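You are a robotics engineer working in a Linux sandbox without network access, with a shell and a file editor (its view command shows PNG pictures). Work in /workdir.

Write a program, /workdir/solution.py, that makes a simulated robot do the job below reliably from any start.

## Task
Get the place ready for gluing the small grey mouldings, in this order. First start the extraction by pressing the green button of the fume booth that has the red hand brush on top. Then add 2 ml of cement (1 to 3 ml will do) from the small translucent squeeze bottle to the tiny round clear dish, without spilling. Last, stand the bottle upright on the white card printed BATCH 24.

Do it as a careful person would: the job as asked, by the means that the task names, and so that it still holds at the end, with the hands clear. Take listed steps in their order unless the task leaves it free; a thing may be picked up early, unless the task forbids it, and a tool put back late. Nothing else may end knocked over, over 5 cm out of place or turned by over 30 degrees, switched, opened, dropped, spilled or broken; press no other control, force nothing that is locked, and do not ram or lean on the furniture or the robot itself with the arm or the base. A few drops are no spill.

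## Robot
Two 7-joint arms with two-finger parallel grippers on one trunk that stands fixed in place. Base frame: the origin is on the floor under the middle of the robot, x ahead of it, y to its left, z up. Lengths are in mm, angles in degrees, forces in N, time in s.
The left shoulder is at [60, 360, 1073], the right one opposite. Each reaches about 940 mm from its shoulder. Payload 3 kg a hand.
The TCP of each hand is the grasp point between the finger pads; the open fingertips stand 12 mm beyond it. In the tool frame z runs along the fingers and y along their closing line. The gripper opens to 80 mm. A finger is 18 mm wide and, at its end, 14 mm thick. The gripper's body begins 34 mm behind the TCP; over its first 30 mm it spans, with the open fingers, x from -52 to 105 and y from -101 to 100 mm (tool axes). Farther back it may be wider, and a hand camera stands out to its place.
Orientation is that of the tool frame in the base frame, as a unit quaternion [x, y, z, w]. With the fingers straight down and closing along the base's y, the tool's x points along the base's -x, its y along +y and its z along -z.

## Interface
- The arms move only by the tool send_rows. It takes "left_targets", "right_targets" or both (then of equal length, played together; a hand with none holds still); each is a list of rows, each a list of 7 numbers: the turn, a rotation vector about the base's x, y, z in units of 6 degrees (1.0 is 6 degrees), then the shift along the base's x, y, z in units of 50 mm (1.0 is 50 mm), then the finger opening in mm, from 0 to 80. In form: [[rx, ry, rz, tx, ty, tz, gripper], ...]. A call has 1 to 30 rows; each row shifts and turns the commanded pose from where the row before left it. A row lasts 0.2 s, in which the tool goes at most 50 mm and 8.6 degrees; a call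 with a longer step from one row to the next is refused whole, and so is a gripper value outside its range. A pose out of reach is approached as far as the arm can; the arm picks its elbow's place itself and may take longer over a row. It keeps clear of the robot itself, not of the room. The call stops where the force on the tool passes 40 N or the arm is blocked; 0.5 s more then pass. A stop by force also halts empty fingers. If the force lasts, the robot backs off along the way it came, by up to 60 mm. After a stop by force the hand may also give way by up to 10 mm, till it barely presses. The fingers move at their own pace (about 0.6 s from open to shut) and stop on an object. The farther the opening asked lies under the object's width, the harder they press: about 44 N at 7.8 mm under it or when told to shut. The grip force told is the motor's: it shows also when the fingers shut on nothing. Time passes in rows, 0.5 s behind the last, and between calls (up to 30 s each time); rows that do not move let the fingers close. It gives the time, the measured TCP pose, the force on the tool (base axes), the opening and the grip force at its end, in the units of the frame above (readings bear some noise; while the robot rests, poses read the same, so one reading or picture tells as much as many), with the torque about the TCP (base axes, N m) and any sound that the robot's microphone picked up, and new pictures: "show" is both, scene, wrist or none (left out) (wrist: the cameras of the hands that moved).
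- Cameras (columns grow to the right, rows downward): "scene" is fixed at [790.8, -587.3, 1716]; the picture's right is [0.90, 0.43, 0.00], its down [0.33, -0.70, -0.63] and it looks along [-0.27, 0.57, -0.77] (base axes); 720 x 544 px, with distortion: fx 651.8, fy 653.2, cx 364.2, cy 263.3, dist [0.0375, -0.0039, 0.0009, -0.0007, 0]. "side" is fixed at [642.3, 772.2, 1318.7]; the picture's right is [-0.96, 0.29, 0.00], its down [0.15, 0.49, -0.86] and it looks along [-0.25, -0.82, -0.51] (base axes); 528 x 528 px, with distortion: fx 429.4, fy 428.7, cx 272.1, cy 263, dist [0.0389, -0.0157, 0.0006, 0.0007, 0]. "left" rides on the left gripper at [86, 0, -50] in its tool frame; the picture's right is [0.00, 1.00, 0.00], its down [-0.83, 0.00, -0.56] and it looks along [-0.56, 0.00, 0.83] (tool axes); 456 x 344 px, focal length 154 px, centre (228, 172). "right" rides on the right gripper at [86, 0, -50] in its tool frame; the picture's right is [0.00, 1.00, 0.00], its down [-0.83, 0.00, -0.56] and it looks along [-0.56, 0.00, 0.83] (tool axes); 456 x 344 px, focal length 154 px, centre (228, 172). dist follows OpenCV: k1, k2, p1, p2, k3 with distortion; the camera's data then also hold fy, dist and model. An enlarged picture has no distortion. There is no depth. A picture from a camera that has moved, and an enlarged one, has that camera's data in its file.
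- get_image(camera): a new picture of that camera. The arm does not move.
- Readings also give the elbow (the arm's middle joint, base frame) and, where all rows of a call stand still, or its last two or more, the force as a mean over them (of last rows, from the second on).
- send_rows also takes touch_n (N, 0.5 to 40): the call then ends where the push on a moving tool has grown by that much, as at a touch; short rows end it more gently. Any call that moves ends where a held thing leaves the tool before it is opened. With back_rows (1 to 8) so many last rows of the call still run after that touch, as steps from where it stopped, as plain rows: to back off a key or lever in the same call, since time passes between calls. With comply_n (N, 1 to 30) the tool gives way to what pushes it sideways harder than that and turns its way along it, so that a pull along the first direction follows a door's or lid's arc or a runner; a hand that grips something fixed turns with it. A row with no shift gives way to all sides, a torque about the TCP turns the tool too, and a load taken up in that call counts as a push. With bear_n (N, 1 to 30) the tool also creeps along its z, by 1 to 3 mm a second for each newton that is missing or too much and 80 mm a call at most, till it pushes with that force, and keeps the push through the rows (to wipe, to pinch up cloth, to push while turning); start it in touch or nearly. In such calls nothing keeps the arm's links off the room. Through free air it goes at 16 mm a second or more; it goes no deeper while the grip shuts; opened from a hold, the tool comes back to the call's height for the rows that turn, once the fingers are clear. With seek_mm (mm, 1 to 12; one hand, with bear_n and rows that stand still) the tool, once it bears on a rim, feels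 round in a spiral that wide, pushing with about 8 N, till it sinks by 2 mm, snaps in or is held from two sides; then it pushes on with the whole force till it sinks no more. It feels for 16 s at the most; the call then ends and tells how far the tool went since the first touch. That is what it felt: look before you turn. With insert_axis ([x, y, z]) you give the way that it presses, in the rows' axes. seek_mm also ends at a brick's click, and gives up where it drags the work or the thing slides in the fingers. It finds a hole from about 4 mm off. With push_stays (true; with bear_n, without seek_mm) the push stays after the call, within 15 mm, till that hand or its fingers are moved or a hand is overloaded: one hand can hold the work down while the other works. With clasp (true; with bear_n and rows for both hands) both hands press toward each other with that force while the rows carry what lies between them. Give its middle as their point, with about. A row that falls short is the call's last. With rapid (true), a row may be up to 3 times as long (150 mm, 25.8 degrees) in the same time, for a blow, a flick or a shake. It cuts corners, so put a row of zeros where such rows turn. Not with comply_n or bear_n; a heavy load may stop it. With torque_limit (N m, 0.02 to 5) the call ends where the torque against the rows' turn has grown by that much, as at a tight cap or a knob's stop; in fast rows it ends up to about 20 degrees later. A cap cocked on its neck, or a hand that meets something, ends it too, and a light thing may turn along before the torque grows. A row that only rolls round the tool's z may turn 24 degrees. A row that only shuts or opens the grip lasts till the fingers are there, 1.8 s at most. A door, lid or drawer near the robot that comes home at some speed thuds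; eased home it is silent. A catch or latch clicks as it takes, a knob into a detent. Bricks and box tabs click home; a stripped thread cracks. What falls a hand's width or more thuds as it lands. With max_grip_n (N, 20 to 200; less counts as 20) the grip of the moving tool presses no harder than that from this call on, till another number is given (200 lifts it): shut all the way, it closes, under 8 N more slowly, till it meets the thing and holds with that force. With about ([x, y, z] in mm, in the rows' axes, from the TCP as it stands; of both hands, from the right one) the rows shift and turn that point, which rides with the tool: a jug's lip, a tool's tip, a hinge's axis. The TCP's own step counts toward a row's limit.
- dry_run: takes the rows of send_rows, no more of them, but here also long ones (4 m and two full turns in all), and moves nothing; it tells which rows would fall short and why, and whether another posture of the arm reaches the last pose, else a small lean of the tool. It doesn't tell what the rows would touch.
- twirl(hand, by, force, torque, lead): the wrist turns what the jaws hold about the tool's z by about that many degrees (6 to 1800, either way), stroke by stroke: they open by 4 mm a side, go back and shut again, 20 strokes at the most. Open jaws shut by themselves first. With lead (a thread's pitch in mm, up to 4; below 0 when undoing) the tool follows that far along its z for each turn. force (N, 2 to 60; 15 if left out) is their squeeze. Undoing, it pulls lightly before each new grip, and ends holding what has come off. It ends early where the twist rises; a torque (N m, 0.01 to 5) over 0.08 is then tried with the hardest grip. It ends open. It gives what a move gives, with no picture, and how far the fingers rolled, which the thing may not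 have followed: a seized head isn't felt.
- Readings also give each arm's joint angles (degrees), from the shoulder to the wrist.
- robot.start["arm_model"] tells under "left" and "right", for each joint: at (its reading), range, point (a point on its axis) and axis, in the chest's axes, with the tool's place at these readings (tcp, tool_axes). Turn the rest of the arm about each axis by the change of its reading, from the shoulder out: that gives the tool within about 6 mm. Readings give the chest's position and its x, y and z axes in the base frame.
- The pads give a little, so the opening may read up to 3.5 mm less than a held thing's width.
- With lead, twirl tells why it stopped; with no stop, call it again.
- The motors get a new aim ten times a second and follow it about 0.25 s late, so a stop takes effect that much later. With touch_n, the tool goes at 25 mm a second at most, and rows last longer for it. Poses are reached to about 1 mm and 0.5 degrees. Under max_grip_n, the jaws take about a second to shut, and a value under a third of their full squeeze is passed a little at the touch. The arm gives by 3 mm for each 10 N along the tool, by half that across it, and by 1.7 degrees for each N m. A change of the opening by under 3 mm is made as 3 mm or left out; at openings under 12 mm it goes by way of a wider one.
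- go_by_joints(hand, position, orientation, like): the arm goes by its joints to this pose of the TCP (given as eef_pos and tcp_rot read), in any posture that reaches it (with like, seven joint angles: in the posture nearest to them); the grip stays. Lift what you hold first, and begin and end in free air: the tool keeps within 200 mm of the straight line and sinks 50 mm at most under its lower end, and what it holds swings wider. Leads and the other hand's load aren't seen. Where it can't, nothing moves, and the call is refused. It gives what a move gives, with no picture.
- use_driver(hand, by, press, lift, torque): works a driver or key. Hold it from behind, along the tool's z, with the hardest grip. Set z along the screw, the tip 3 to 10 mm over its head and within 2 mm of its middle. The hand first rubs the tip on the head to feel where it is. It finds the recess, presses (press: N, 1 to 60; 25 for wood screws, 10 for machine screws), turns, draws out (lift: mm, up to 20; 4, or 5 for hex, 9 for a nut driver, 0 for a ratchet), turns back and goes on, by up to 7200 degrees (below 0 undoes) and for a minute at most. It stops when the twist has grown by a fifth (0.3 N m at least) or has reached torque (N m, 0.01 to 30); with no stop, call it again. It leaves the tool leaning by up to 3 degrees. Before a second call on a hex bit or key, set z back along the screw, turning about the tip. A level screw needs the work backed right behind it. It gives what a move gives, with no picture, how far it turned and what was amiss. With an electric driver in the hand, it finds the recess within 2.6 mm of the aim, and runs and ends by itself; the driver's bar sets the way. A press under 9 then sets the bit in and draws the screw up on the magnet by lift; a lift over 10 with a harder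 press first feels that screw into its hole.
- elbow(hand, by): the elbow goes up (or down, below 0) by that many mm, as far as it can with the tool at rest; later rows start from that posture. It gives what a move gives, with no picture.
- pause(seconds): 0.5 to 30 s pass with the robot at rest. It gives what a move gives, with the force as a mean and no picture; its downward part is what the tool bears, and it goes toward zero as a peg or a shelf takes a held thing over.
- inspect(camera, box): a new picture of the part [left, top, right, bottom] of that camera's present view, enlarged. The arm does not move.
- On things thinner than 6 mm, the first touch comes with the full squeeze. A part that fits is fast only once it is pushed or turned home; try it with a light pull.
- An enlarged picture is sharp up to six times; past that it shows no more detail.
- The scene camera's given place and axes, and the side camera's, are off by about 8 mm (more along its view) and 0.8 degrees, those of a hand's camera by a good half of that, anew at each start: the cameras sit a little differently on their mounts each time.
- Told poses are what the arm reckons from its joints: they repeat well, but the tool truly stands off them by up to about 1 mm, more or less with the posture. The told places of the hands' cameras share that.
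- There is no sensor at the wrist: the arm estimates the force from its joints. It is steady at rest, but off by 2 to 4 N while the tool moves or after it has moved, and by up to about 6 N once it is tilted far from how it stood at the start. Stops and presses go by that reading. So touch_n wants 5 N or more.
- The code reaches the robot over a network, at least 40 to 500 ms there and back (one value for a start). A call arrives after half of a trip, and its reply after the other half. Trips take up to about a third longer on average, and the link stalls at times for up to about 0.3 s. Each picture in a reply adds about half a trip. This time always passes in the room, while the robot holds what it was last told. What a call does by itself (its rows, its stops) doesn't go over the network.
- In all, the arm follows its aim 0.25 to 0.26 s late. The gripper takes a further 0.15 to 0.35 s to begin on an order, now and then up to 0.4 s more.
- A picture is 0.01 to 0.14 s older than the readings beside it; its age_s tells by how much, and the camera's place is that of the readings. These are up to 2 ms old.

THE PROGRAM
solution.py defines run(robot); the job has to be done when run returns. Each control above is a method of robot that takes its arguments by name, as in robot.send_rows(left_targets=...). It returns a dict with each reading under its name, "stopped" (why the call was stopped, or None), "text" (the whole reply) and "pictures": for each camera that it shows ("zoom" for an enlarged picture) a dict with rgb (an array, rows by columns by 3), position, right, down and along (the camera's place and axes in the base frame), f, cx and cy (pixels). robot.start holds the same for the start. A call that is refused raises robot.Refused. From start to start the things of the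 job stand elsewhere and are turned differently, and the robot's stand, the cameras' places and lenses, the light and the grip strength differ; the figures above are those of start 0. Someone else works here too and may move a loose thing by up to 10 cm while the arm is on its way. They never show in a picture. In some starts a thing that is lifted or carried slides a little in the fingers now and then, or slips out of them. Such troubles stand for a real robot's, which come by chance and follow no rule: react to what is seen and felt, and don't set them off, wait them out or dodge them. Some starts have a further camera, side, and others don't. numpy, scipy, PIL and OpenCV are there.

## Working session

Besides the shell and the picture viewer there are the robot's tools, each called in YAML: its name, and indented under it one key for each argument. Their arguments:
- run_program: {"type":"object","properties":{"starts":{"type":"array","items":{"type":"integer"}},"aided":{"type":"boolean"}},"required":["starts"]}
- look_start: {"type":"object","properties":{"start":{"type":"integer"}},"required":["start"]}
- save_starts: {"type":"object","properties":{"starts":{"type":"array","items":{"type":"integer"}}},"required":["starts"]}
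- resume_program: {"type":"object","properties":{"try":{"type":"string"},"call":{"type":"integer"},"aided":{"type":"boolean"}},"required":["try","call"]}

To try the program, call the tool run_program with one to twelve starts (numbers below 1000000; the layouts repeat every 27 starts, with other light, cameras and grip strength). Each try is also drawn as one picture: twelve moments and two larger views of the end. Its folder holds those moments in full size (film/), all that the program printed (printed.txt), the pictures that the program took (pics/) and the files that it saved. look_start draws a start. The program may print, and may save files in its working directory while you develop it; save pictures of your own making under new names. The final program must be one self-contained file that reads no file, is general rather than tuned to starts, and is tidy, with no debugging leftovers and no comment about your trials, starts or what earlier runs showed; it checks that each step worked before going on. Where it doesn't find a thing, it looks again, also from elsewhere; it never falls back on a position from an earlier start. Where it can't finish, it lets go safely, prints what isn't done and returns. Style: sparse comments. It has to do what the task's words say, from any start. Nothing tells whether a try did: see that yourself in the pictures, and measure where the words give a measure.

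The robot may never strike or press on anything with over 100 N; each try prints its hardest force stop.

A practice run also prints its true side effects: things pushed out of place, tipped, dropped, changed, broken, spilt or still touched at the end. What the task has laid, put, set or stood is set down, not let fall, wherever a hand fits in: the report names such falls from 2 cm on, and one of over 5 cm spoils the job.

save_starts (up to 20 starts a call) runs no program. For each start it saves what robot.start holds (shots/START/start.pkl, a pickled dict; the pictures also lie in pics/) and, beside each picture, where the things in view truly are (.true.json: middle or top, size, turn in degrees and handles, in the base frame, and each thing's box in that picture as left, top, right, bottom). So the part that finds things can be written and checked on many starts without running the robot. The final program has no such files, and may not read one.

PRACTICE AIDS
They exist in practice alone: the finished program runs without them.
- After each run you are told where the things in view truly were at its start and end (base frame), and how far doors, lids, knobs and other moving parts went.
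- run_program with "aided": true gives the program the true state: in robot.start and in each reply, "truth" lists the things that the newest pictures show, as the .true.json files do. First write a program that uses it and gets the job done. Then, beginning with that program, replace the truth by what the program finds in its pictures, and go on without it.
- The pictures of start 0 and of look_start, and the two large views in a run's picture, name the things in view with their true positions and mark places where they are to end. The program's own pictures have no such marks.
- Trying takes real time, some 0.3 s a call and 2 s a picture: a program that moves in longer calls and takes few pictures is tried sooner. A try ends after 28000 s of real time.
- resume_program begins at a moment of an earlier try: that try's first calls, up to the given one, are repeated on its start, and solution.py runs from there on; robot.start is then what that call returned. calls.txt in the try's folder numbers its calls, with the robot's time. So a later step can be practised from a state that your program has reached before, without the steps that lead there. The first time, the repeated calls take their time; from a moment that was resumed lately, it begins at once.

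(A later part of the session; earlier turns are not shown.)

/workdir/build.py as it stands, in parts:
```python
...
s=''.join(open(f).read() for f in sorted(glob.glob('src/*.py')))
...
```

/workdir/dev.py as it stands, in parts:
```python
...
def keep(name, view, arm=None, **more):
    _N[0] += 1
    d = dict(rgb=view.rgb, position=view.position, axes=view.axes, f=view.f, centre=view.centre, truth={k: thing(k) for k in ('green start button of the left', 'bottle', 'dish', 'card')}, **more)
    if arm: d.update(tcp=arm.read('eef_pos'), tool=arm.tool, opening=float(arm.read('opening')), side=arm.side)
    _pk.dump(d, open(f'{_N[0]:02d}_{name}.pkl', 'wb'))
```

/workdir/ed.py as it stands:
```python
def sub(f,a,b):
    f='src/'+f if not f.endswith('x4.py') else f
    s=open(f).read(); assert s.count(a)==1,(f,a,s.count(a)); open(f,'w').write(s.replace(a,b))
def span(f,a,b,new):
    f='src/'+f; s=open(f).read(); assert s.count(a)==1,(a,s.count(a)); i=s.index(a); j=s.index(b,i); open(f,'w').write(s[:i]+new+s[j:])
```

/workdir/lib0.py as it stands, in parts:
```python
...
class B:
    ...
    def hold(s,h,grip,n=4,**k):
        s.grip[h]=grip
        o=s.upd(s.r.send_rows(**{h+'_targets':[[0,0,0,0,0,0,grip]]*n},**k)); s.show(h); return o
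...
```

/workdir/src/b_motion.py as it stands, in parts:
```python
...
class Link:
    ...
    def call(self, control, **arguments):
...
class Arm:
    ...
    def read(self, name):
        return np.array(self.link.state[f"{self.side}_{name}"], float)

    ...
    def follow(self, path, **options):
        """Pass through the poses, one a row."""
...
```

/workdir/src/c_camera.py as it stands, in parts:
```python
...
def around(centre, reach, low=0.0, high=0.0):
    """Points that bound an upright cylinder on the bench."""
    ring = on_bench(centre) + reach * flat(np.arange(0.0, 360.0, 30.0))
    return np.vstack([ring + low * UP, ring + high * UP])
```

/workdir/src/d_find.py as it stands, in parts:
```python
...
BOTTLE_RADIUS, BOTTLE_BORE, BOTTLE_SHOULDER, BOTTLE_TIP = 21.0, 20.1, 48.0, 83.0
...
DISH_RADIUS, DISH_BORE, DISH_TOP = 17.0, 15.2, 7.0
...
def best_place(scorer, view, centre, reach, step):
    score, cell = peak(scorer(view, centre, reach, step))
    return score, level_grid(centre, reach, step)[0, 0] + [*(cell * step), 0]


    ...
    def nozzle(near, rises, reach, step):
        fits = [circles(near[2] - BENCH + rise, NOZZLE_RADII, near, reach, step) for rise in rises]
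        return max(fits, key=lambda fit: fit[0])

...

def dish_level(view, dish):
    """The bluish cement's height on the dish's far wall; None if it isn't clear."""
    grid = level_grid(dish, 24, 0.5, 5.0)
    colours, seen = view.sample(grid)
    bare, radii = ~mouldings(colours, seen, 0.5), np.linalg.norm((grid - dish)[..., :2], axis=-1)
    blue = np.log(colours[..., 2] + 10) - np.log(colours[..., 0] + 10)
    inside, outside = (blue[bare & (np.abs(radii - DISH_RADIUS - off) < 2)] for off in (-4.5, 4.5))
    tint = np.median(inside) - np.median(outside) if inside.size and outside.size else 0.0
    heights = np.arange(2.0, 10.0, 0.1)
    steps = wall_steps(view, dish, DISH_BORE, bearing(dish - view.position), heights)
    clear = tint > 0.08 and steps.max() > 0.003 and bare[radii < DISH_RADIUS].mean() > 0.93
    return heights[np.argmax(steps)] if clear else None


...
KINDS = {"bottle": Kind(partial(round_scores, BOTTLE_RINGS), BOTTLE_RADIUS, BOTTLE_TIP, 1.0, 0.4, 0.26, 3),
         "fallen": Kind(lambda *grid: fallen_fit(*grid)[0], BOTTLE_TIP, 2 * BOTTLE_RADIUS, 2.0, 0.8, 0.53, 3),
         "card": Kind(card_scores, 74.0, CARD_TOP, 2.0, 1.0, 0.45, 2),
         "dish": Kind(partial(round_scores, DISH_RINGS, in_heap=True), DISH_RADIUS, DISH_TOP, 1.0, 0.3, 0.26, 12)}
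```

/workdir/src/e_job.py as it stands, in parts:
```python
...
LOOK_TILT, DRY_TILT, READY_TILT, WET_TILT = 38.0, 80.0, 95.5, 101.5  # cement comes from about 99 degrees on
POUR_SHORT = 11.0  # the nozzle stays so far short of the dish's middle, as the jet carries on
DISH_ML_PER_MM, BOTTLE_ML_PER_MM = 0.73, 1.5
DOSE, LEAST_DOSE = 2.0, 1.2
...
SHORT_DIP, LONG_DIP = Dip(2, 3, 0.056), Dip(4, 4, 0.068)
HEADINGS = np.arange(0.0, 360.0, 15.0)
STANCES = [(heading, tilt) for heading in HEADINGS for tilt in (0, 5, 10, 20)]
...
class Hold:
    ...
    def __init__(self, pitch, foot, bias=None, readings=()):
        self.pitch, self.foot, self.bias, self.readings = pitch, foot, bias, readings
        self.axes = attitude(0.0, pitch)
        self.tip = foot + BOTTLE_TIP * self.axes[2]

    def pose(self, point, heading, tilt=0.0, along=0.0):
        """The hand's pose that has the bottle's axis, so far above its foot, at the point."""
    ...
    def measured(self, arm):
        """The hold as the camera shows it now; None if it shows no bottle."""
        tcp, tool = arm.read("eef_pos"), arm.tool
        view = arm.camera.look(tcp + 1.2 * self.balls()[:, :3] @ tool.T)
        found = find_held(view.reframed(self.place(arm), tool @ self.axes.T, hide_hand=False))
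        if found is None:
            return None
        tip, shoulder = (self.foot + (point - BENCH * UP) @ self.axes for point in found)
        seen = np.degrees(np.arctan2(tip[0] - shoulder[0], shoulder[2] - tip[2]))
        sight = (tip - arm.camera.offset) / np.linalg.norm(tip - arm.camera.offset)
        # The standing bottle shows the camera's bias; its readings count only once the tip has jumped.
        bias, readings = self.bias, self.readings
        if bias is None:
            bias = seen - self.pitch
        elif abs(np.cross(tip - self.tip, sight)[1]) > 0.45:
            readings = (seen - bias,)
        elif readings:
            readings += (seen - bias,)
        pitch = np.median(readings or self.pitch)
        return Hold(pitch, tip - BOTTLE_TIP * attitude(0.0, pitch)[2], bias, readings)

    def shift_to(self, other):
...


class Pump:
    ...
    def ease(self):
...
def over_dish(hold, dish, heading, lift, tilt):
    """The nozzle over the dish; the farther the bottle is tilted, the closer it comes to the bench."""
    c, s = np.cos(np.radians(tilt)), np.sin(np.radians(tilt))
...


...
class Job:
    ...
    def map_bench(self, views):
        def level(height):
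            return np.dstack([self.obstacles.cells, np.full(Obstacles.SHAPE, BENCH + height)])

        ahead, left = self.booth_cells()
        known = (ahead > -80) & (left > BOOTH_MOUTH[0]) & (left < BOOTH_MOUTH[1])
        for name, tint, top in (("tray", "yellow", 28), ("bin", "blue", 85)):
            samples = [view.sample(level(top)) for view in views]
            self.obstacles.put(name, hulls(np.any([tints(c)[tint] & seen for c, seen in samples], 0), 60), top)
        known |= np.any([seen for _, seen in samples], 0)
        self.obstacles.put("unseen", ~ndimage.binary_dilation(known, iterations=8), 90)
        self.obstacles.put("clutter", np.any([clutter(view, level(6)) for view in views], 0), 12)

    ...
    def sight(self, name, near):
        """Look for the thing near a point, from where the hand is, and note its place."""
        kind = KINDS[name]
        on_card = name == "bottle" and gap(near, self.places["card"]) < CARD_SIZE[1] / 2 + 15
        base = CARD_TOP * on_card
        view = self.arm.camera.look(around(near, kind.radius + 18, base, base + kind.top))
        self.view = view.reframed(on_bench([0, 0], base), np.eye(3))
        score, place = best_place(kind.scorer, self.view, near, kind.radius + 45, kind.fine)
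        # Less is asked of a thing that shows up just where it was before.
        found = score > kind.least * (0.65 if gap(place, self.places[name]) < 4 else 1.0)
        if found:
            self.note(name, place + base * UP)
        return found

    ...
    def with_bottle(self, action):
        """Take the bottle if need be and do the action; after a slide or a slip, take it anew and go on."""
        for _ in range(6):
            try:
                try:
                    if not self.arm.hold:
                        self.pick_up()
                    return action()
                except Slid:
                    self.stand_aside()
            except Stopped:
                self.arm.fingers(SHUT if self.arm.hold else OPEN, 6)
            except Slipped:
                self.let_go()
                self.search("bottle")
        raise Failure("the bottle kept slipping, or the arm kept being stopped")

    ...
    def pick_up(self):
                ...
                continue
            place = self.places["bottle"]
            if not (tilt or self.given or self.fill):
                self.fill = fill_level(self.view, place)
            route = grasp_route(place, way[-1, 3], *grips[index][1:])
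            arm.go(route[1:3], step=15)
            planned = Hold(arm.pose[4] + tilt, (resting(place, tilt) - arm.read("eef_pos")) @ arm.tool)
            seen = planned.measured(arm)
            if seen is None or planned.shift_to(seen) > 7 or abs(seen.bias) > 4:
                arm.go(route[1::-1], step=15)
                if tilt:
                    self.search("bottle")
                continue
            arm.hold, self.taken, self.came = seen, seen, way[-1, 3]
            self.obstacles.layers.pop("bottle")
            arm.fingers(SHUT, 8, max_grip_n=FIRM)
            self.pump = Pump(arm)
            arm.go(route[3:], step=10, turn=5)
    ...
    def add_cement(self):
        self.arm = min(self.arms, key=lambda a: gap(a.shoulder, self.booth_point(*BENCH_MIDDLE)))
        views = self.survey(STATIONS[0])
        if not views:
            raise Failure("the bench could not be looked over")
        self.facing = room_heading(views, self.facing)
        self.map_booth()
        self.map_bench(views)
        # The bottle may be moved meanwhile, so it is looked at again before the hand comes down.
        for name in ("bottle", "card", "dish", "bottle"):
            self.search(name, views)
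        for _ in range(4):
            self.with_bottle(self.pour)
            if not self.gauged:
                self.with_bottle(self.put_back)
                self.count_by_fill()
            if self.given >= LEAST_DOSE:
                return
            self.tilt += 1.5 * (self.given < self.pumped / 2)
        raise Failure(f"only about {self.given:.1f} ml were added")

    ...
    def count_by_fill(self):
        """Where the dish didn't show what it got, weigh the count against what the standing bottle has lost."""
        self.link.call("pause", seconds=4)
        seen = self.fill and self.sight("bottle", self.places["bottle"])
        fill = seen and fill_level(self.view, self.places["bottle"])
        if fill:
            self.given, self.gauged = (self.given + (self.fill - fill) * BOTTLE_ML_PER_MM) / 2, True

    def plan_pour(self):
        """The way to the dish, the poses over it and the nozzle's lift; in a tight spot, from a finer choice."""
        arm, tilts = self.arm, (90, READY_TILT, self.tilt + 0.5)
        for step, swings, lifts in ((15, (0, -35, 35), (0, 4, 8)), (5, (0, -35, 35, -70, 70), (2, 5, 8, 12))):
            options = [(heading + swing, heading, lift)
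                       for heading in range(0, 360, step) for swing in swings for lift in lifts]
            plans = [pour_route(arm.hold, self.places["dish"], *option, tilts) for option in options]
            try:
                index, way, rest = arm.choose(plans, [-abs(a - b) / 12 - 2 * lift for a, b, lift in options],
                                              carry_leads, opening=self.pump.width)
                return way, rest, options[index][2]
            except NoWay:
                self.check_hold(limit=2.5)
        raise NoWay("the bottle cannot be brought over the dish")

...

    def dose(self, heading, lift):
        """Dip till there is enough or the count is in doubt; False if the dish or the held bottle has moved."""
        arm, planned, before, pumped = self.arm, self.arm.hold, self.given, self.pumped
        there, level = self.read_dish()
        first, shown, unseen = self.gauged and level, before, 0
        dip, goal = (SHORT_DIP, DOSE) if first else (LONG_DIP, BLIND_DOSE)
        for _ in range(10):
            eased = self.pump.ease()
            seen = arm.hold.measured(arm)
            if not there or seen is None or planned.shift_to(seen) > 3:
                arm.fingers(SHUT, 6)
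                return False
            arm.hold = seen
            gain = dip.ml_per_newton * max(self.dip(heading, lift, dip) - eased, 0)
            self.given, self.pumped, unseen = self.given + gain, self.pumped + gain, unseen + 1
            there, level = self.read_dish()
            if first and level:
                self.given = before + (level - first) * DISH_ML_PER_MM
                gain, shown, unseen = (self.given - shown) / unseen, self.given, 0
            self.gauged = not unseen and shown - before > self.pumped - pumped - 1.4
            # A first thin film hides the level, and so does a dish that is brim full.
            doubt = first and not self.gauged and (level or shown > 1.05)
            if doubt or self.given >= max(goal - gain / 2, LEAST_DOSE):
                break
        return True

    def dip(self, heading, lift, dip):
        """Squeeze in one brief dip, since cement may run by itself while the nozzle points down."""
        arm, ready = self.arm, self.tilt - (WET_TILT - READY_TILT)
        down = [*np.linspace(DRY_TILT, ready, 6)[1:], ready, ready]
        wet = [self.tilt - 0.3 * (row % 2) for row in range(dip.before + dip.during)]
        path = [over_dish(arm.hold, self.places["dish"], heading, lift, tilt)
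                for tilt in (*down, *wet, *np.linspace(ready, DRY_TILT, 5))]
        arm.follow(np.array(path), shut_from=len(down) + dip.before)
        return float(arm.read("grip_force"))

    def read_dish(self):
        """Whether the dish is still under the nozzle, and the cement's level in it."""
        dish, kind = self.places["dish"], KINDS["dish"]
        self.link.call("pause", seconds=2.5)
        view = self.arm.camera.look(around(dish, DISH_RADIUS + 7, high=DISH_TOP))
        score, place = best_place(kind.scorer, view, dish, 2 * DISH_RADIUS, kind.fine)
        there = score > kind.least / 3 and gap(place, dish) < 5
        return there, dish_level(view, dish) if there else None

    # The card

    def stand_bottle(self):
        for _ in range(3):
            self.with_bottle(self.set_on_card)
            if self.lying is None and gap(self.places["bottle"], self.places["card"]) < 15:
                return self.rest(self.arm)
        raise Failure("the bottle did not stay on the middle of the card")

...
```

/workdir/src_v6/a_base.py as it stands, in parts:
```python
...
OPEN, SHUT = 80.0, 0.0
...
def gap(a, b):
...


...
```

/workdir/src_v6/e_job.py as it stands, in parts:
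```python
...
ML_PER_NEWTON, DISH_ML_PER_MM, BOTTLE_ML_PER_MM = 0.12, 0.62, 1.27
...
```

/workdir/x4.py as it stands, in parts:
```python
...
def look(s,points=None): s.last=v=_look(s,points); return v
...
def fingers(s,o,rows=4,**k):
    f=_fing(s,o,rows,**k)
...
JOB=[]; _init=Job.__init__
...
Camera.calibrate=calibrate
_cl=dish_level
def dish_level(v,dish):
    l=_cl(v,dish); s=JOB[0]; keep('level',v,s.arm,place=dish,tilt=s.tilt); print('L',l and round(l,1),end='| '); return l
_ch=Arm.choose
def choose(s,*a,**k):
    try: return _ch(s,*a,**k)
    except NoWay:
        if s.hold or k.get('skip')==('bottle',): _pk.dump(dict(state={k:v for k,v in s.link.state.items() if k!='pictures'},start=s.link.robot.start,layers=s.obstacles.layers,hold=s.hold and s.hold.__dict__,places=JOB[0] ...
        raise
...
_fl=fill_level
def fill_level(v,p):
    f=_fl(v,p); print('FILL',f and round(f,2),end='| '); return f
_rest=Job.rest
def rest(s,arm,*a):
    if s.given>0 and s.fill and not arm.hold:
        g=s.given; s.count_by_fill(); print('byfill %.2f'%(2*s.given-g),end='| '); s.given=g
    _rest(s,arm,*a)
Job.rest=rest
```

```bash
cd /workdir; cat > p.py <<'EOF'
from ed import *
span('e_job.py','DISH_ML_PER_MM, BOTTLE_ML_PER_MM =','HEADINGS = np.arange','''ML_PER_NEWTON, DISH_ML_PER_MM, BOTTLE_ML_PER_MM = 0.06, 0.73, 1.5
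WETTED_ML = 0.25  # the shaken cement stands that much higher on the bottle's wall
DOSE, LEAST_DOSE = 2.0, 1.2
BLIND_DOSE, PORTION = 1.6, 0.85  # mouldings that hide the dish's level may also take up room in it
''')
sub('e_job.py','''        # The standing bottle shows the camera's bias; its readings count only once the tip has jumped.
        bias, readings = self.bias, self.readings
        if bias is None:
            bias = seen - self.pitch
''','''        # A standing bottle shows the camera's bias, unless it leans; readings count once the tip has jumped.
        bias, readings = self.bias, self.readings
        if bias is None:
            bias, readings = (seen - self.pitch, ()) if abs(seen - self.pitch) < 3.5 else (0.0, (seen,))
''')
sub('e_job.py','''        self.tip = foot + BOTTLE_TIP * self.axes[2]
''','''        self.tip = foot + BOTTLE_TIP * self.axes[2]
        self.middle = (foot + self.tip) / 2
''')
sub('e_job.py','''            if seen is None or planned.shift_to(seen) > 7 or abs(seen.bias) > 4:
''','''            if seen is None or np.linalg.norm(seen.middle - planned.middle) > 7 or abs(seen.pitch - planned.pitch) > 12:
''')
sub('e_job.py','("tray", "yellow", 28)','("tray", "yellow", 23)')
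sub('e_job.py','gap(place, self.places[name]) < 4 else','gap(place, self.places[name]) < 6 else')
sub('e_job.py','(2, 5, 8, 12))','(2, 5, 8, 12, 16))')
sub('e_job.py','''        for _ in range(4):
            self.with_bottle(self.pour)''','''        for _ in range(6):
            self.with_bottle(self.pour)''')
sub('e_job.py','''        if fill:
            self.given, self.gauged = (self.given + (self.fill - fill) * BOTTLE_ML_PER_MM) / 2, True
''','''        if fill:
            lost = (self.fill - fill) * BOTTLE_ML_PER_MM + WETTED_ML
            self.given, self.gauged = np.clip((self.given + lost) / 2, lost - 0.4, lost + 0.4), True
''')
span('e_job.py','    def dose(self, heading, lift):','    # The card','''    def dose(self, heading, lift):
        """Dip till there is enough or the count needs a check; False if the dish or the held bottle has moved."""
        arm, planned, before, pumped = self.arm, self.arm.hold, self.given, self.pumped
        view = self.view_dish()
        if view is None:
            return False
        dish = rim_centre(view, self.places["dish"])
        first, shown, unseen = self.gauged and dish_level(view, dish), before, 0
        goal = DOSE if first else min(before + PORTION, BLIND_DOSE)
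        for _ in range(10):
            eased = self.pump.ease()
            seen = arm.hold.measured(arm)
            if view is None or seen is None or planned.shift_to(seen) > 3:
                arm.fingers(SHUT, 6)
                return False
            arm.hold = seen
            gain = ML_PER_NEWTON * max(self.dip(heading, lift) - eased, 0)
            self.given, self.pumped, unseen = self.given + gain, self.pumped + gain, unseen + 1
            view = self.view_dish()
            level = first and view and dish_level(view, dish)
            if level:
                self.given = before + (level - first) * DISH_ML_PER_MM
                gain, shown, unseen = (self.given - shown) / unseen, self.given, 0
            self.gauged = not unseen and shown - before > self.pumped - pumped - 1.4
            # A first thin film hides the level, and so does a dish that is brim full.
            doubt = not self.gauged and (level or shown - before > 1.05)
            if doubt or self.given + min(gain, 1.2) / 2 >= goal:
                break
        return True

    def dip(self, heading, lift):
        """Squeeze in one brief dip, since cement may run by itself while the nozzle points down."""
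        arm, ready = self.arm, self.tilt - (WET_TILT - READY_TILT)
        down = [*np.linspace(DRY_TILT, ready, 6)[1:], ready, ready]
        wet = [self.tilt - 0.3 * (row % 2) for row in range(5)]
        path = [over_dish(arm.hold, self.places["dish"], heading, lift, tilt)
                for tilt in (*down, *wet, *np.linspace(ready, DRY_TILT, 5))]
        arm.follow(np.array(path), shut_from=len(down) + 2)
        return float(arm.read("grip_force"))

    def view_dish(self):
        """A view of the dish once the cement has settled; None if the dish is no longer under the nozzle."""
        dish, kind = self.places["dish"], KINDS["dish"]
        self.link.call("pause", seconds=2.5)
        view = self.arm.camera.look(around(dish, DISH_RADIUS + 7, high=DISH_TOP))
        score, place = best_place(kind.scorer, view, dish, 2 * DISH_RADIUS, kind.fine)
        return view if score > kind.least / 3 and gap(place, dish) < 5 else None

''')
sub('d_find.py','''def dish_level(view, dish):''','''def rim_centre(view, dish):
    return best_place(partial(round_scores, [(DISH_TOP, DISH_RADIUS)]), view, dish, DISH_RADIUS + 5, 0.15)[1]


def dish_level(view, dish):''')
sub('x4.py','''_cl=dish_level
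def dish_level(v,dish):
    l=_cl(v,dish); s=JOB[0]; keep('level',v,s.arm,place=dish,tilt=s.tilt); print('L',l and round(l,1),end='| '); return l
''','''_cl=dish_level
def dish_level(v,dish):
    l=_cl(v,dish); print('L',l and round(l,1),end='| '); return l
_vd=Job.view_dish
def view_dish(s):
    v=_vd(s); keep('level',s.arm.camera.last,s.arm,place=s.places['dish'],tilt=s.tilt); print('' if v else 'GONE|',end=''); return v
Job.view_dish=view_dish
''')
sub('x4.py','''        g=s.given; s.count_by_fill(); print('byfill %.2f'%(2*s.given-g),end='| '); s.given=g
''','''        g=s.given; s.count_by_fill(); s.given=g
''')
sub('x4.py','''    f=_fl(v,p); print('FILL',f and round(f,2),end='| '); return f''','''    f=_fl(v,p); s=JOB[0]; print('FILL',f and (round(f,2) if not s.fill else 'lost %.2f'%((s.fill-f)*1.5+.25)),end='| '); return f''')
EOF
python p.py; awk 'length>120{print FILENAME":"FNR": "$0}' src/*.py; python build.py dev.py x4.py && python -c "import solution"; cat t_feas.py | head -30; grep -n "" runs/069_start331/calls.txt | sed -n '110,135p'
```

```text
import pickle,json,glob,time,sys
exec(open('src/a_base.py').read()+open('src/b_motion.py').read())
np.set_printoptions(precision=0,suppress=True,linewidth=220)
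class L: pass
def truth(s):
    T={}
    for f in glob.glob(f'shots/{s}/pics/*.true.json'):
        for t in json.load(open(f))['things']: T.setdefault(t['name'],t)
    g=lambda k:[t for n,t in T.items() if k in n][0]
    return g
for s in [int(a) for a in sys.argv[1:]]:
    st=pickle.load(open(f'shots/{s}/start.pkl','rb')); g=truth(s)
    l=L(); l.robot=L(); l.robot.start=st; l.state=st
    bt=np.array(g('green')['handles'][0]); u=np.array(g('green')['axis']); v=np.cross(UP,u)
    ob=Obstacles(); a=(ob.cells-bt[:2])@u[:2]; b=(ob.cells-bt[:2])@v[:2]
    ob.put('booth',(a>8)&(b>-50)&(b<660),312); ob.put('bin',(a>-345)&(b<25)&(b>-220),82); ob.put('tray',(a>-290)&(b>695)&(b<970),25)
    for sd in(1,-1): ob.put_disc('base%d'%sd,np.array([60,360*sd]),100,400)
    side='right' if s%27==7 else 'left'
    arm=Arm(l,side,ob); p0=arm.pose; p0[3]=p0[3]
    bot,dish,card=[on_bench(g(k)['centre']) for k in('bottle','dish','card')]
    H=p0[3]+np.arange(-270,271,15)
    t=time.time()
    print(s,'bot',bot[:2],'dish',dish[:2],'card',card[:2]); print('head ',(H-p0[3]+180).astype(int))
    for nm,o in(('bot  ',bot),('card ',card)):
        print(nm,arm.rate([[pose(o+UP*200-flat(h)*70,h,40),pose(o+UP*80-flat(h)*70,h,66),pose(o+UP*38,h,66)] for h in H]).clip(-9).astype(int))
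    o=dish
    print('dish ',arm.rate([[pose(o+UP*200-flat(h)*70,h,40),pose(o+UP*58-flat(h)*70,h,66),pose(o+UP*58-flat(h)*40,h,21),pose(o+UP*31-flat(h)*50,h,-40)] for h in H]).clip(-9).astype(int),time.time()-t)
110:110 222.5 s send_rows
111:111 222.8 s inspect
112:112 223.7 s inspect
113:113 225.5 s send_rows
114:114 225.8 s inspect
115:115 228.2 s send_rows
116:116 228.6 s inspect
117:117 231.5 s send_rows
118:118 233.0 s send_rows
119:119 234.3 s send_rows
120:120 234.7 s inspect
121:121 236.3 s send_rows
122:122 238.8 s send_rows
123:123 239.2 s inspect
124:124 239.8 s inspect
125:125 240.3 s inspect
126:126 240.9 s inspect
127:127 243.3 s send_rows
128:128 243.7 s inspect
129:129 244.2 s inspect
130:130 244.8 s inspect
131:131 245.4 s inspect
132:132 250.7 s send_rows
133:133 251.1 s inspect
134:134 254.3 s send_rows
135:135 254.7 s inspect
```

```bash
cd /workdir && ls && wc -l src/*.py solution.py
```

```text
build.py
dev.py
e.py
e1.py
e10.py
e11.py
e12.py
e13.py
e2.py
e3.py
e4.py
e5.py
e6.py
e7.py
e8.py
e9.py
ed.py
fh.dat
kin.py
lev1.py
lib0.py
mk.py
mont.py
mp.py
orth.py
ov.py
p.py
pics
r1.py
r2.py
r2base.py
r3.py
runs
shots
solution.py
src
src_v1
src_v2
src_v3
src_v4
src_v5
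src_v6
start0
t_bot.py
t_but.py
t_cal.py
t_card.py
t_cr.py
t_d2.py
t_dg.py
t_dish.py
t_dish3.py
t_dl.py
t_dl2.py
t_ds.py
t_dw.py
t_dw2.py
t_ex.py
t_fb.py
t_fd.py
t_fd2.py
t_fd3.py
t_fd4.py
t_fd5.py
t_feas.py
t_fh.py
t_fh2.py
t_fill.py
t_fill2.py
t_geo.py
t_h2.py
t_h3.py
t_hold.py
t_hold2.py
t_hp.py
t_ih.py
t_lean.py
t_lev.py
t_lev2.py
t_lev3.py
t_lev4.py
t_lev5.py
t_lev6.py
t_low.py
t_lv10.py
t_lv11.py
t_lv12.py
t_lv13.py
t_lv7.py
t_lv8.py
t_lv9.py
t_ly.py
t_mv.py
t_nw.py
t_nw2.py
t_nw3.py
t_nw4.py
t_nw5.py
t_pad.py
t_pitch.py
t_plane.py
t_prof.py
t_pud.py
t_pz.py
t_rect.py
t_rh.py
t_rh2.py
t_scan.py
t_sd.py
t_sd2.py
t_side.py
t_side2.py
t_sing.py
t_tab.py
t_v.py
tab.py
tl.py
view
x1.py
x2.py
x3.py
x4.py
x5.py
    77 src/a_base.py
   264 src/b_motion.py
   158 src/c_camera.py
   221 src/d_find.py
   616 src/e_job.py
  1442 solution.py
  2778 total
```

```bash
cd /workdir && cat src/a_base.py src/b_motion.py
```

```text
"""Start the booth's extraction, dose cement into the dish, stand the bottle on the card."""
from collections import namedtuple
from contextlib import suppress
from functools import partial

import cv2
import numpy as np
from scipy import ndimage, signal
from scipy.spatial.transform import Rotation

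# Lengths in mm, angles in degrees. A pose is (x, y, z, heading, pitch): the heading points to the
# hand camera's side, and the pitch swings the fingers from straight down toward the heading.
BENCH = 750.0
UP = np.array([0.0, 0.0, 1.0])
GOOD_MARGIN, LEAST_MARGIN = 20.0, 4.0
OPEN, SHUT = 80.0, 0.0


class Failure(Exception):
    pass


class NoWay(Failure):
    pass


class Stopped(Failure):
    pass


class Slipped(Failure):
    pass


class Slid(Failure):
    pass


def flat(heading):
    a = np.radians(heading)
    return np.stack([np.cos(a), np.sin(a), np.zeros_like(a)], -1)


def bearing(vector):
    return np.degrees(np.arctan2(vector[1], vector[0]))


def wrap(angle, period=360.0):
    return (angle + period / 2) % period - period / 2


def on_bench(point, height=0.0):
    return np.array([point[0], point[1], BENCH + height])


def attitude(heading, pitch):
    ahead = flat(heading)
    c, s = np.cos(np.radians(pitch))[..., None], np.sin(np.radians(pitch))[..., None]
    return np.stack([c * ahead + s * UP, np.cross(ahead, UP), s * ahead - c * UP], -1)


def pose(point, heading, pitch):
    return np.array([*point, heading, pitch], float)


def gap(a, b):
    return float(np.hypot(a[0] - b[0], a[1] - b[1]))


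def apart(poses, other):
    """How far poses lie from another one, with a degree counted as 2 mm."""
    off = poses - other
    return np.hypot(np.linalg.norm(off[..., :3], axis=-1), 2 * np.linalg.norm(wrap(off[..., 3:]), axis=-1))


def straight(start, goal):
    return [[(start + goal) / 2]]


class Chain:
    """Kinematics of one arm, for many postures at once."""

    def __init__(self, start, side):
        model = start["arm_model"][side]
        chest, axes = np.array(start["chest position"]), np.array(start["chest axes"])
        self.zero = np.array(model["at"])
        self.limits = np.array(model["range"])
        self.points = np.array(model["point"]) @ axes + chest
        self.axes = np.array(model["axis"]) @ axes
        self.tcp = np.array(model["tcp"]) @ axes + chest
        self.tool = Rotation.from_matrix((np.array(model["tool_axes"]) @ axes).T).as_matrix()

    def forward(self, joints):
        turn, shift = np.tile(np.eye(3), (len(joints), 1, 1)), 0.0
        points, axes = [], []
        for point, axis, angle in zip(self.points, self.axes, np.radians(joints - self.zero).T):
            points.append(turn @ point + shift)
            axes.append(turn @ axis)
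            turn = turn @ Rotation.from_rotvec(np.outer(angle, axis)).as_matrix()
            shift = points[-1] - turn @ point
        return turn @ self.tcp + shift, turn @ self.tool, np.stack(points, 1), np.stack(axes, 1)

    def track(self, joints, poses):
        """Least-motion step to the poses; gives the joints, their places and the miss in mm."""
        wanted = attitude(poses[:, 3], poses[:, 4])
        for _ in range(3):
            tcp, tool, points, axes = self.forward(joints)
            twist = Rotation.from_matrix(wanted @ tool.transpose(0, 2, 1)).as_rotvec()
            miss = np.hstack([(poses[:, :3] - tcp) / 300, twist])
            jac = np.concatenate([np.cross(axes, tcp[:, None] - points) / 300, axes], 2)
            push = np.linalg.solve(jac.transpose(0, 2, 1) @ jac + 1e-4 * np.eye(6), miss[..., None])
            joints = joints + np.degrees(jac @ push)[..., 0]
        return joints, points, 300 * np.linalg.norm(miss, axis=1)


class Obstacles:
    """What stands about, as footprints with a top and a bottom height over the bench."""
    CELL, CORNER, SHAPE = 3.0, np.array([-300.0, -1200.0]), (530, 800)

    def __init__(self):
        self.layers = {}
        self.cells = np.moveaxis(np.indices(self.SHAPE), 0, -1) * self.CELL + self.CORNER

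    def put(self, name, mask, top, bottom=-BENCH):
        self.layers.pop(name, None)
        if mask.any():
            self.layers[name] = (ndimage.distance_transform_edt(~mask) * self.CELL, top, bottom)

    def erase(self, name, mask):
        if name in self.layers:
            distance, *heights = self.layers[name]
            self.put(name, (distance == 0) & ~mask, *heights)

    def disc(self, centre, radius):
        return np.linalg.norm(self.cells - centre[:2], axis=-1) <= radius

    def index(self, points):
        index = np.rint((points[..., :2] - self.CORNER) / self.CELL).astype(int)
        return tuple(np.moveaxis(np.clip(index, 0, np.array(self.SHAPE) - 1), -1, 0))

    def distance(self, points, names):
        return np.min([self.layers[name][0][self.index(points)] for name in names if name in self.layers], 0)

    def clearance(self, points, radii, skip=()):
        """Least gap to anything; heights are known better than outlines, so they count threefold."""
        i, j = self.index(points)
        height = points[..., 2] - BENCH
        free = 3 * (height - radii)
        for name, (distance, top, bottom) in self.layers.items():
            if name not in skip:
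                over = np.maximum(height - top, bottom - height)
                apart = np.hypot(distance[i, j], np.maximum(over, 0))
                free = np.minimum(free, np.maximum(apart - radii, 3 * (over - radii)))
        return free.min(-1)


# Outline of the hand without its fingers in tool axes, as balls (x, y, z, radius).
HAND = np.array(
    [(x, y, z, 0) for x in (-32, 32) for y in range(-100, 101, 25) for z in (-36, -70, -100)]
    + [(x, y, z, 0) for x, z in ((-52, -43), (-52, -75), (101, -53), (112, -72), (78, -42))
       for y in (-24, -8, 8, 24)]
    + [(-72, y, -110, 0) for y in (-60, -30, 0, 30, 60)]
    + [(0, 0, z, 56) for z in (-140, -180, -215, -245)], float)


class Link:
    """The robot, with its latest readings."""

    def __init__(self, robot):
        self.robot, self.state = robot, dict(robot.start)

    def call(self, control, **arguments):
        try:
            reply = getattr(self.robot, control)(**arguments)
        except self.robot.Refused as refusal:
            raise Failure(f"the robot refused a call ({refusal})") from None
        self.state.update(reply)
        return reply


class Arm:
    def __init__(self, link, side, obstacles):
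        self.link, self.side, self.obstacles = link, side, obstacles
        self.chain = Chain(link.robot.start, side)
        self.shoulder = self.chain.points[0]
        self.opening, self.hold, self.stops = OPEN, None, []
        self.camera = Camera(self)

    def read(self, name):
        return np.array(self.link.state[f"{self.side}_{name}"], float)

    @property
    def tool(self):
        return Rotation.from_quat(self.read("tcp_rot")).as_matrix()

    @property
    def pose(self):
        x, y, z = self.tool.T
        return pose(self.read("eef_pos"), bearing([-y[1], y[0]]), np.degrees(np.arctan2(x[2], -z[2])))

    def outline(self, opening):
        fingers = [(x, side * (opening / 2 + y), z, 0)
                   for x in (-10, 10) for side in (-1, 1) for y in (-6, 16) for z in (12, -15)]
        return np.vstack([HAND, fingers, *([self.hold.balls()] if self.hold else [])])

    def clearance(self, balls, poses, skip):
        points = poses[:, None, :3] + balls[:, :3] @ attitude(poses[:, 3], poses[:, 4]).transpose(0, 2, 1)
        return self.obstacles.clearance(points, balls[:, 3], skip)

    def margin(self, balls, poses, joints, points, skip):
        """Degrees to a joint's limit, or mm to an obstacle; little is left where the arm was stopped before."""
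        along, (low, high) = np.linspace(0, 1, 5)[:, None], self.chain.limits.T
        forearm = points[:, None, 4] * (1 - along) + points[:, None, 3] * along
        return np.min([np.minimum(joints - low, high - joints).min(1), self.clearance(balls, poses, skip),
                       self.obstacles.clearance(forearm, 72.0, skip),
                       *(LEAST_MARGIN + 1 + apart(poses, stop) / 6 for stop in self.stops)], 0)

    def rate(self, balls, routes, skip, skip_from):
        """The worst margin on each route; from a tight spot, the first bit of the way may be as tight."""
        here, joints = self.pose, self.read("joint angles")[None]
        relief = max(LEAST_MARGIN + 2 - self.margin(balls, here[None], joints, self.chain.forward(joints)[2], ())[0], 0)
        at, joints = np.tile(here, (len(routes), 1)), np.tile(joints, (len(routes), 1))
        worst = np.full(len(routes), GOOD_MARGIN)
        for leg, goal in enumerate(routes.transpose(1, 0, 2)):
            steps = int(np.max(np.abs(goal - at) / [15, 15, 15, 6, 6])) + 1
            for share in np.arange(1, steps + 1) / steps:
                live = worst > 0
                if not live.any():
                    return worst
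                now = (at + share * (goal - at))[live]
                moved, points, miss = self.chain.track(joints[live], now)
                margin = self.margin(balls, now, moved, points, skip if leg >= skip_from else ())
                margin += relief * np.maximum(1 - apart(now, here) / 60, 0)
                worst[live] = np.min([worst[live], margin, 30 - 10 * miss, 40 - np.abs(moved - joints[live]).max(1)], 0)
                joints[live] = moved
            at = goal
        return worst

    def choose(self, plans, bonus=0.0, leads=None, skip=(), opening=OPEN):
        """The best of the plans (lists of poses) as (its index, the way there, its poses)."""
        here, balls, routes, indices = self.pose, self.outline(opening), [], []
        for index, plan in enumerate(np.array(plans, float)):
            if self.clearance(balls, plan, skip).min() <= LEAST_MARGIN:
                continue
            for turns in (-720, -360, 0, 360, 720):
                turned = plan + [0, 0, 0, turns, 0]
                if abs(turned[0, 3] - here[3]) <= 270:
                    for lead in (leads or self.free_leads)(here, turned[0]):
                        routes.append([*lead, *turned])
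                        indices.append(index)
        if not routes:
            raise NoWay("there is no room for the hand")
        routes, count = np.array(routes), len(lead)
        margins = self.rate(balls, routes, skip, count + 1)
        steps = np.abs(np.diff(routes, axis=1, prepend=np.tile(here, (len(routes), 1, 1))))
        effort = (steps / [150, 150, 150, 60, 60]).sum((1, 2))
        merit = margins - 0.6 * effort + np.broadcast_to(bonus, len(plans))[indices]
        best = np.argmax(np.where(margins > LEAST_MARGIN, merit, -np.inf))
        if margins[best] <= LEAST_MARGIN:
            raise NoWay("no safe way for the arm was found")
        return indices[best], routes[best, :count + 1], routes[best, count + 1:]

    def free_leads(self, start, goal):
        """Ways through free air: straight, over the top, or by way of an easy posture."""
        def raised(p, z, pitch):
            return pose([p[0], p[1], max(p[2], z)], p[3], pitch)
        middle = (start + goal) / 2
        easy = pose(on_bench(self.shoulder, 330) + 420 * flat(bearing(middle[:3] - self.shoulder)), middle[3], 0)
        return [[start, start, goal],
                [raised(start, BENCH + 200, start[4]), raised(middle, BENCH + 200, middle[4]),
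                 raised(goal, BENCH + 200, goal[4])],
                [raised(start, BENCH + 200, start[4]), raised(middle, BENCH + 280, 0),
                 raised(goal, BENCH + 200, goal[4])],
                [raised(start, BENCH + 200, start[4]), easy, raised(goal, BENCH + 200, goal[4])]]

    def reach(self, poses, **options):
        """Go to the best one of the poses."""
        for _ in range(3):
            with suppress(Stopped):
                return self.go(self.choose([[p] for p in poses], **options)[1])
        raise NoWay("the arm was stopped on every way")

    def send(self, rows, shut_from=None, **options):
        rows = np.c_[rows, np.full(len(rows), self.opening)]
        if shut_from is not None:
            rows[shut_from:, 6] = self.opening = SHUT
        reply = self.link.call("send_rows", **{f"{self.side}_targets": rows.tolist()}, **options)
        if "left the tool" in (reply["stopped"] or ""):
            raise Slipped("the bottle slipped out of the fingers")
        if reply["stopped"] and "touch_n" not in options:
            raise Stopped(f"the arm was stopped ({reply['stopped']})")
        return reply

    def follow(self, path, **options):
        """Pass through the poses, one a row."""
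        tools = np.concatenate([self.tool[None], attitude(path[:, 3], path[:, 4])])
        turns = Rotation.from_matrix(tools[1:] @ tools[:-1].transpose(0, 2, 1)).as_rotvec(degrees=True)
        shifts = np.diff(path[:, :3], axis=0, prepend=self.read("eef_pos")[None])
        rows, parts = np.hstack([turns / 6, shifts / 50]), int(np.linalg.norm(turns[0]) / 8) + 1
        reply = self.send(np.vstack([rows[:1] / parts] * parts + [rows[1:]]), **options)
        twist = np.degrees(Rotation.from_matrix(self.tool @ tools[-1].T).magnitude())
        if not reply["stopped"] and (np.linalg.norm(self.read("eef_pos") - path[-1, :3]) > 7 or twist > 3):
            raise Stopped("the arm fell short of its aim")
        return reply

    def path(self, route, step, turn):
        """Poses from here along the route, so many mm and degrees apart at most."""
        at, path = self.pose, []
        route = np.array(route, float)
        route[:, 3] -= 360 * round((route[0, 3] - at[3]) / 360)
        for goal in route:
            count = int(np.ceil(max(np.linalg.norm((goal - at)[:3]) / step, np.hypot(*(goal - at)[3:]) / turn) - 0.01))
            path += [at + (goal - at) * k / count for k in range(1, count + 1)]
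            at = goal
        return np.array(path or [at])

    def go(self, route, step=40.0, turn=7.0, **options):
        start, path = self.pose, self.path(route, step, turn)
        try:
            for part in np.array_split(path, -(-len(path) // 27)):
                reply = self.follow(part, **options)
                if reply["stopped"]:
                    break
        except Stopped:
            self.back_off(np.vstack([start, path]))
            raise
        return reply

    def back_off(self, path):
        """Note where the arm was stopped, and go back a little along the path."""
        self.stops.append(self.pose)
        distances = apart(path, self.pose)
        last = max(np.argmin(distances), 1)
        first = max(np.flatnonzero(distances[:last] > 40), default=0)
        with suppress(Stopped):
            self.follow(self.path(path[first:last][::-1], 25, 6)[:27])

    def fingers(self, opening, rows=4, **options):
        self.opening = opening
        self.send(np.zeros((rows, 6)), **options)
        return float(self.read("grip_force"))
```

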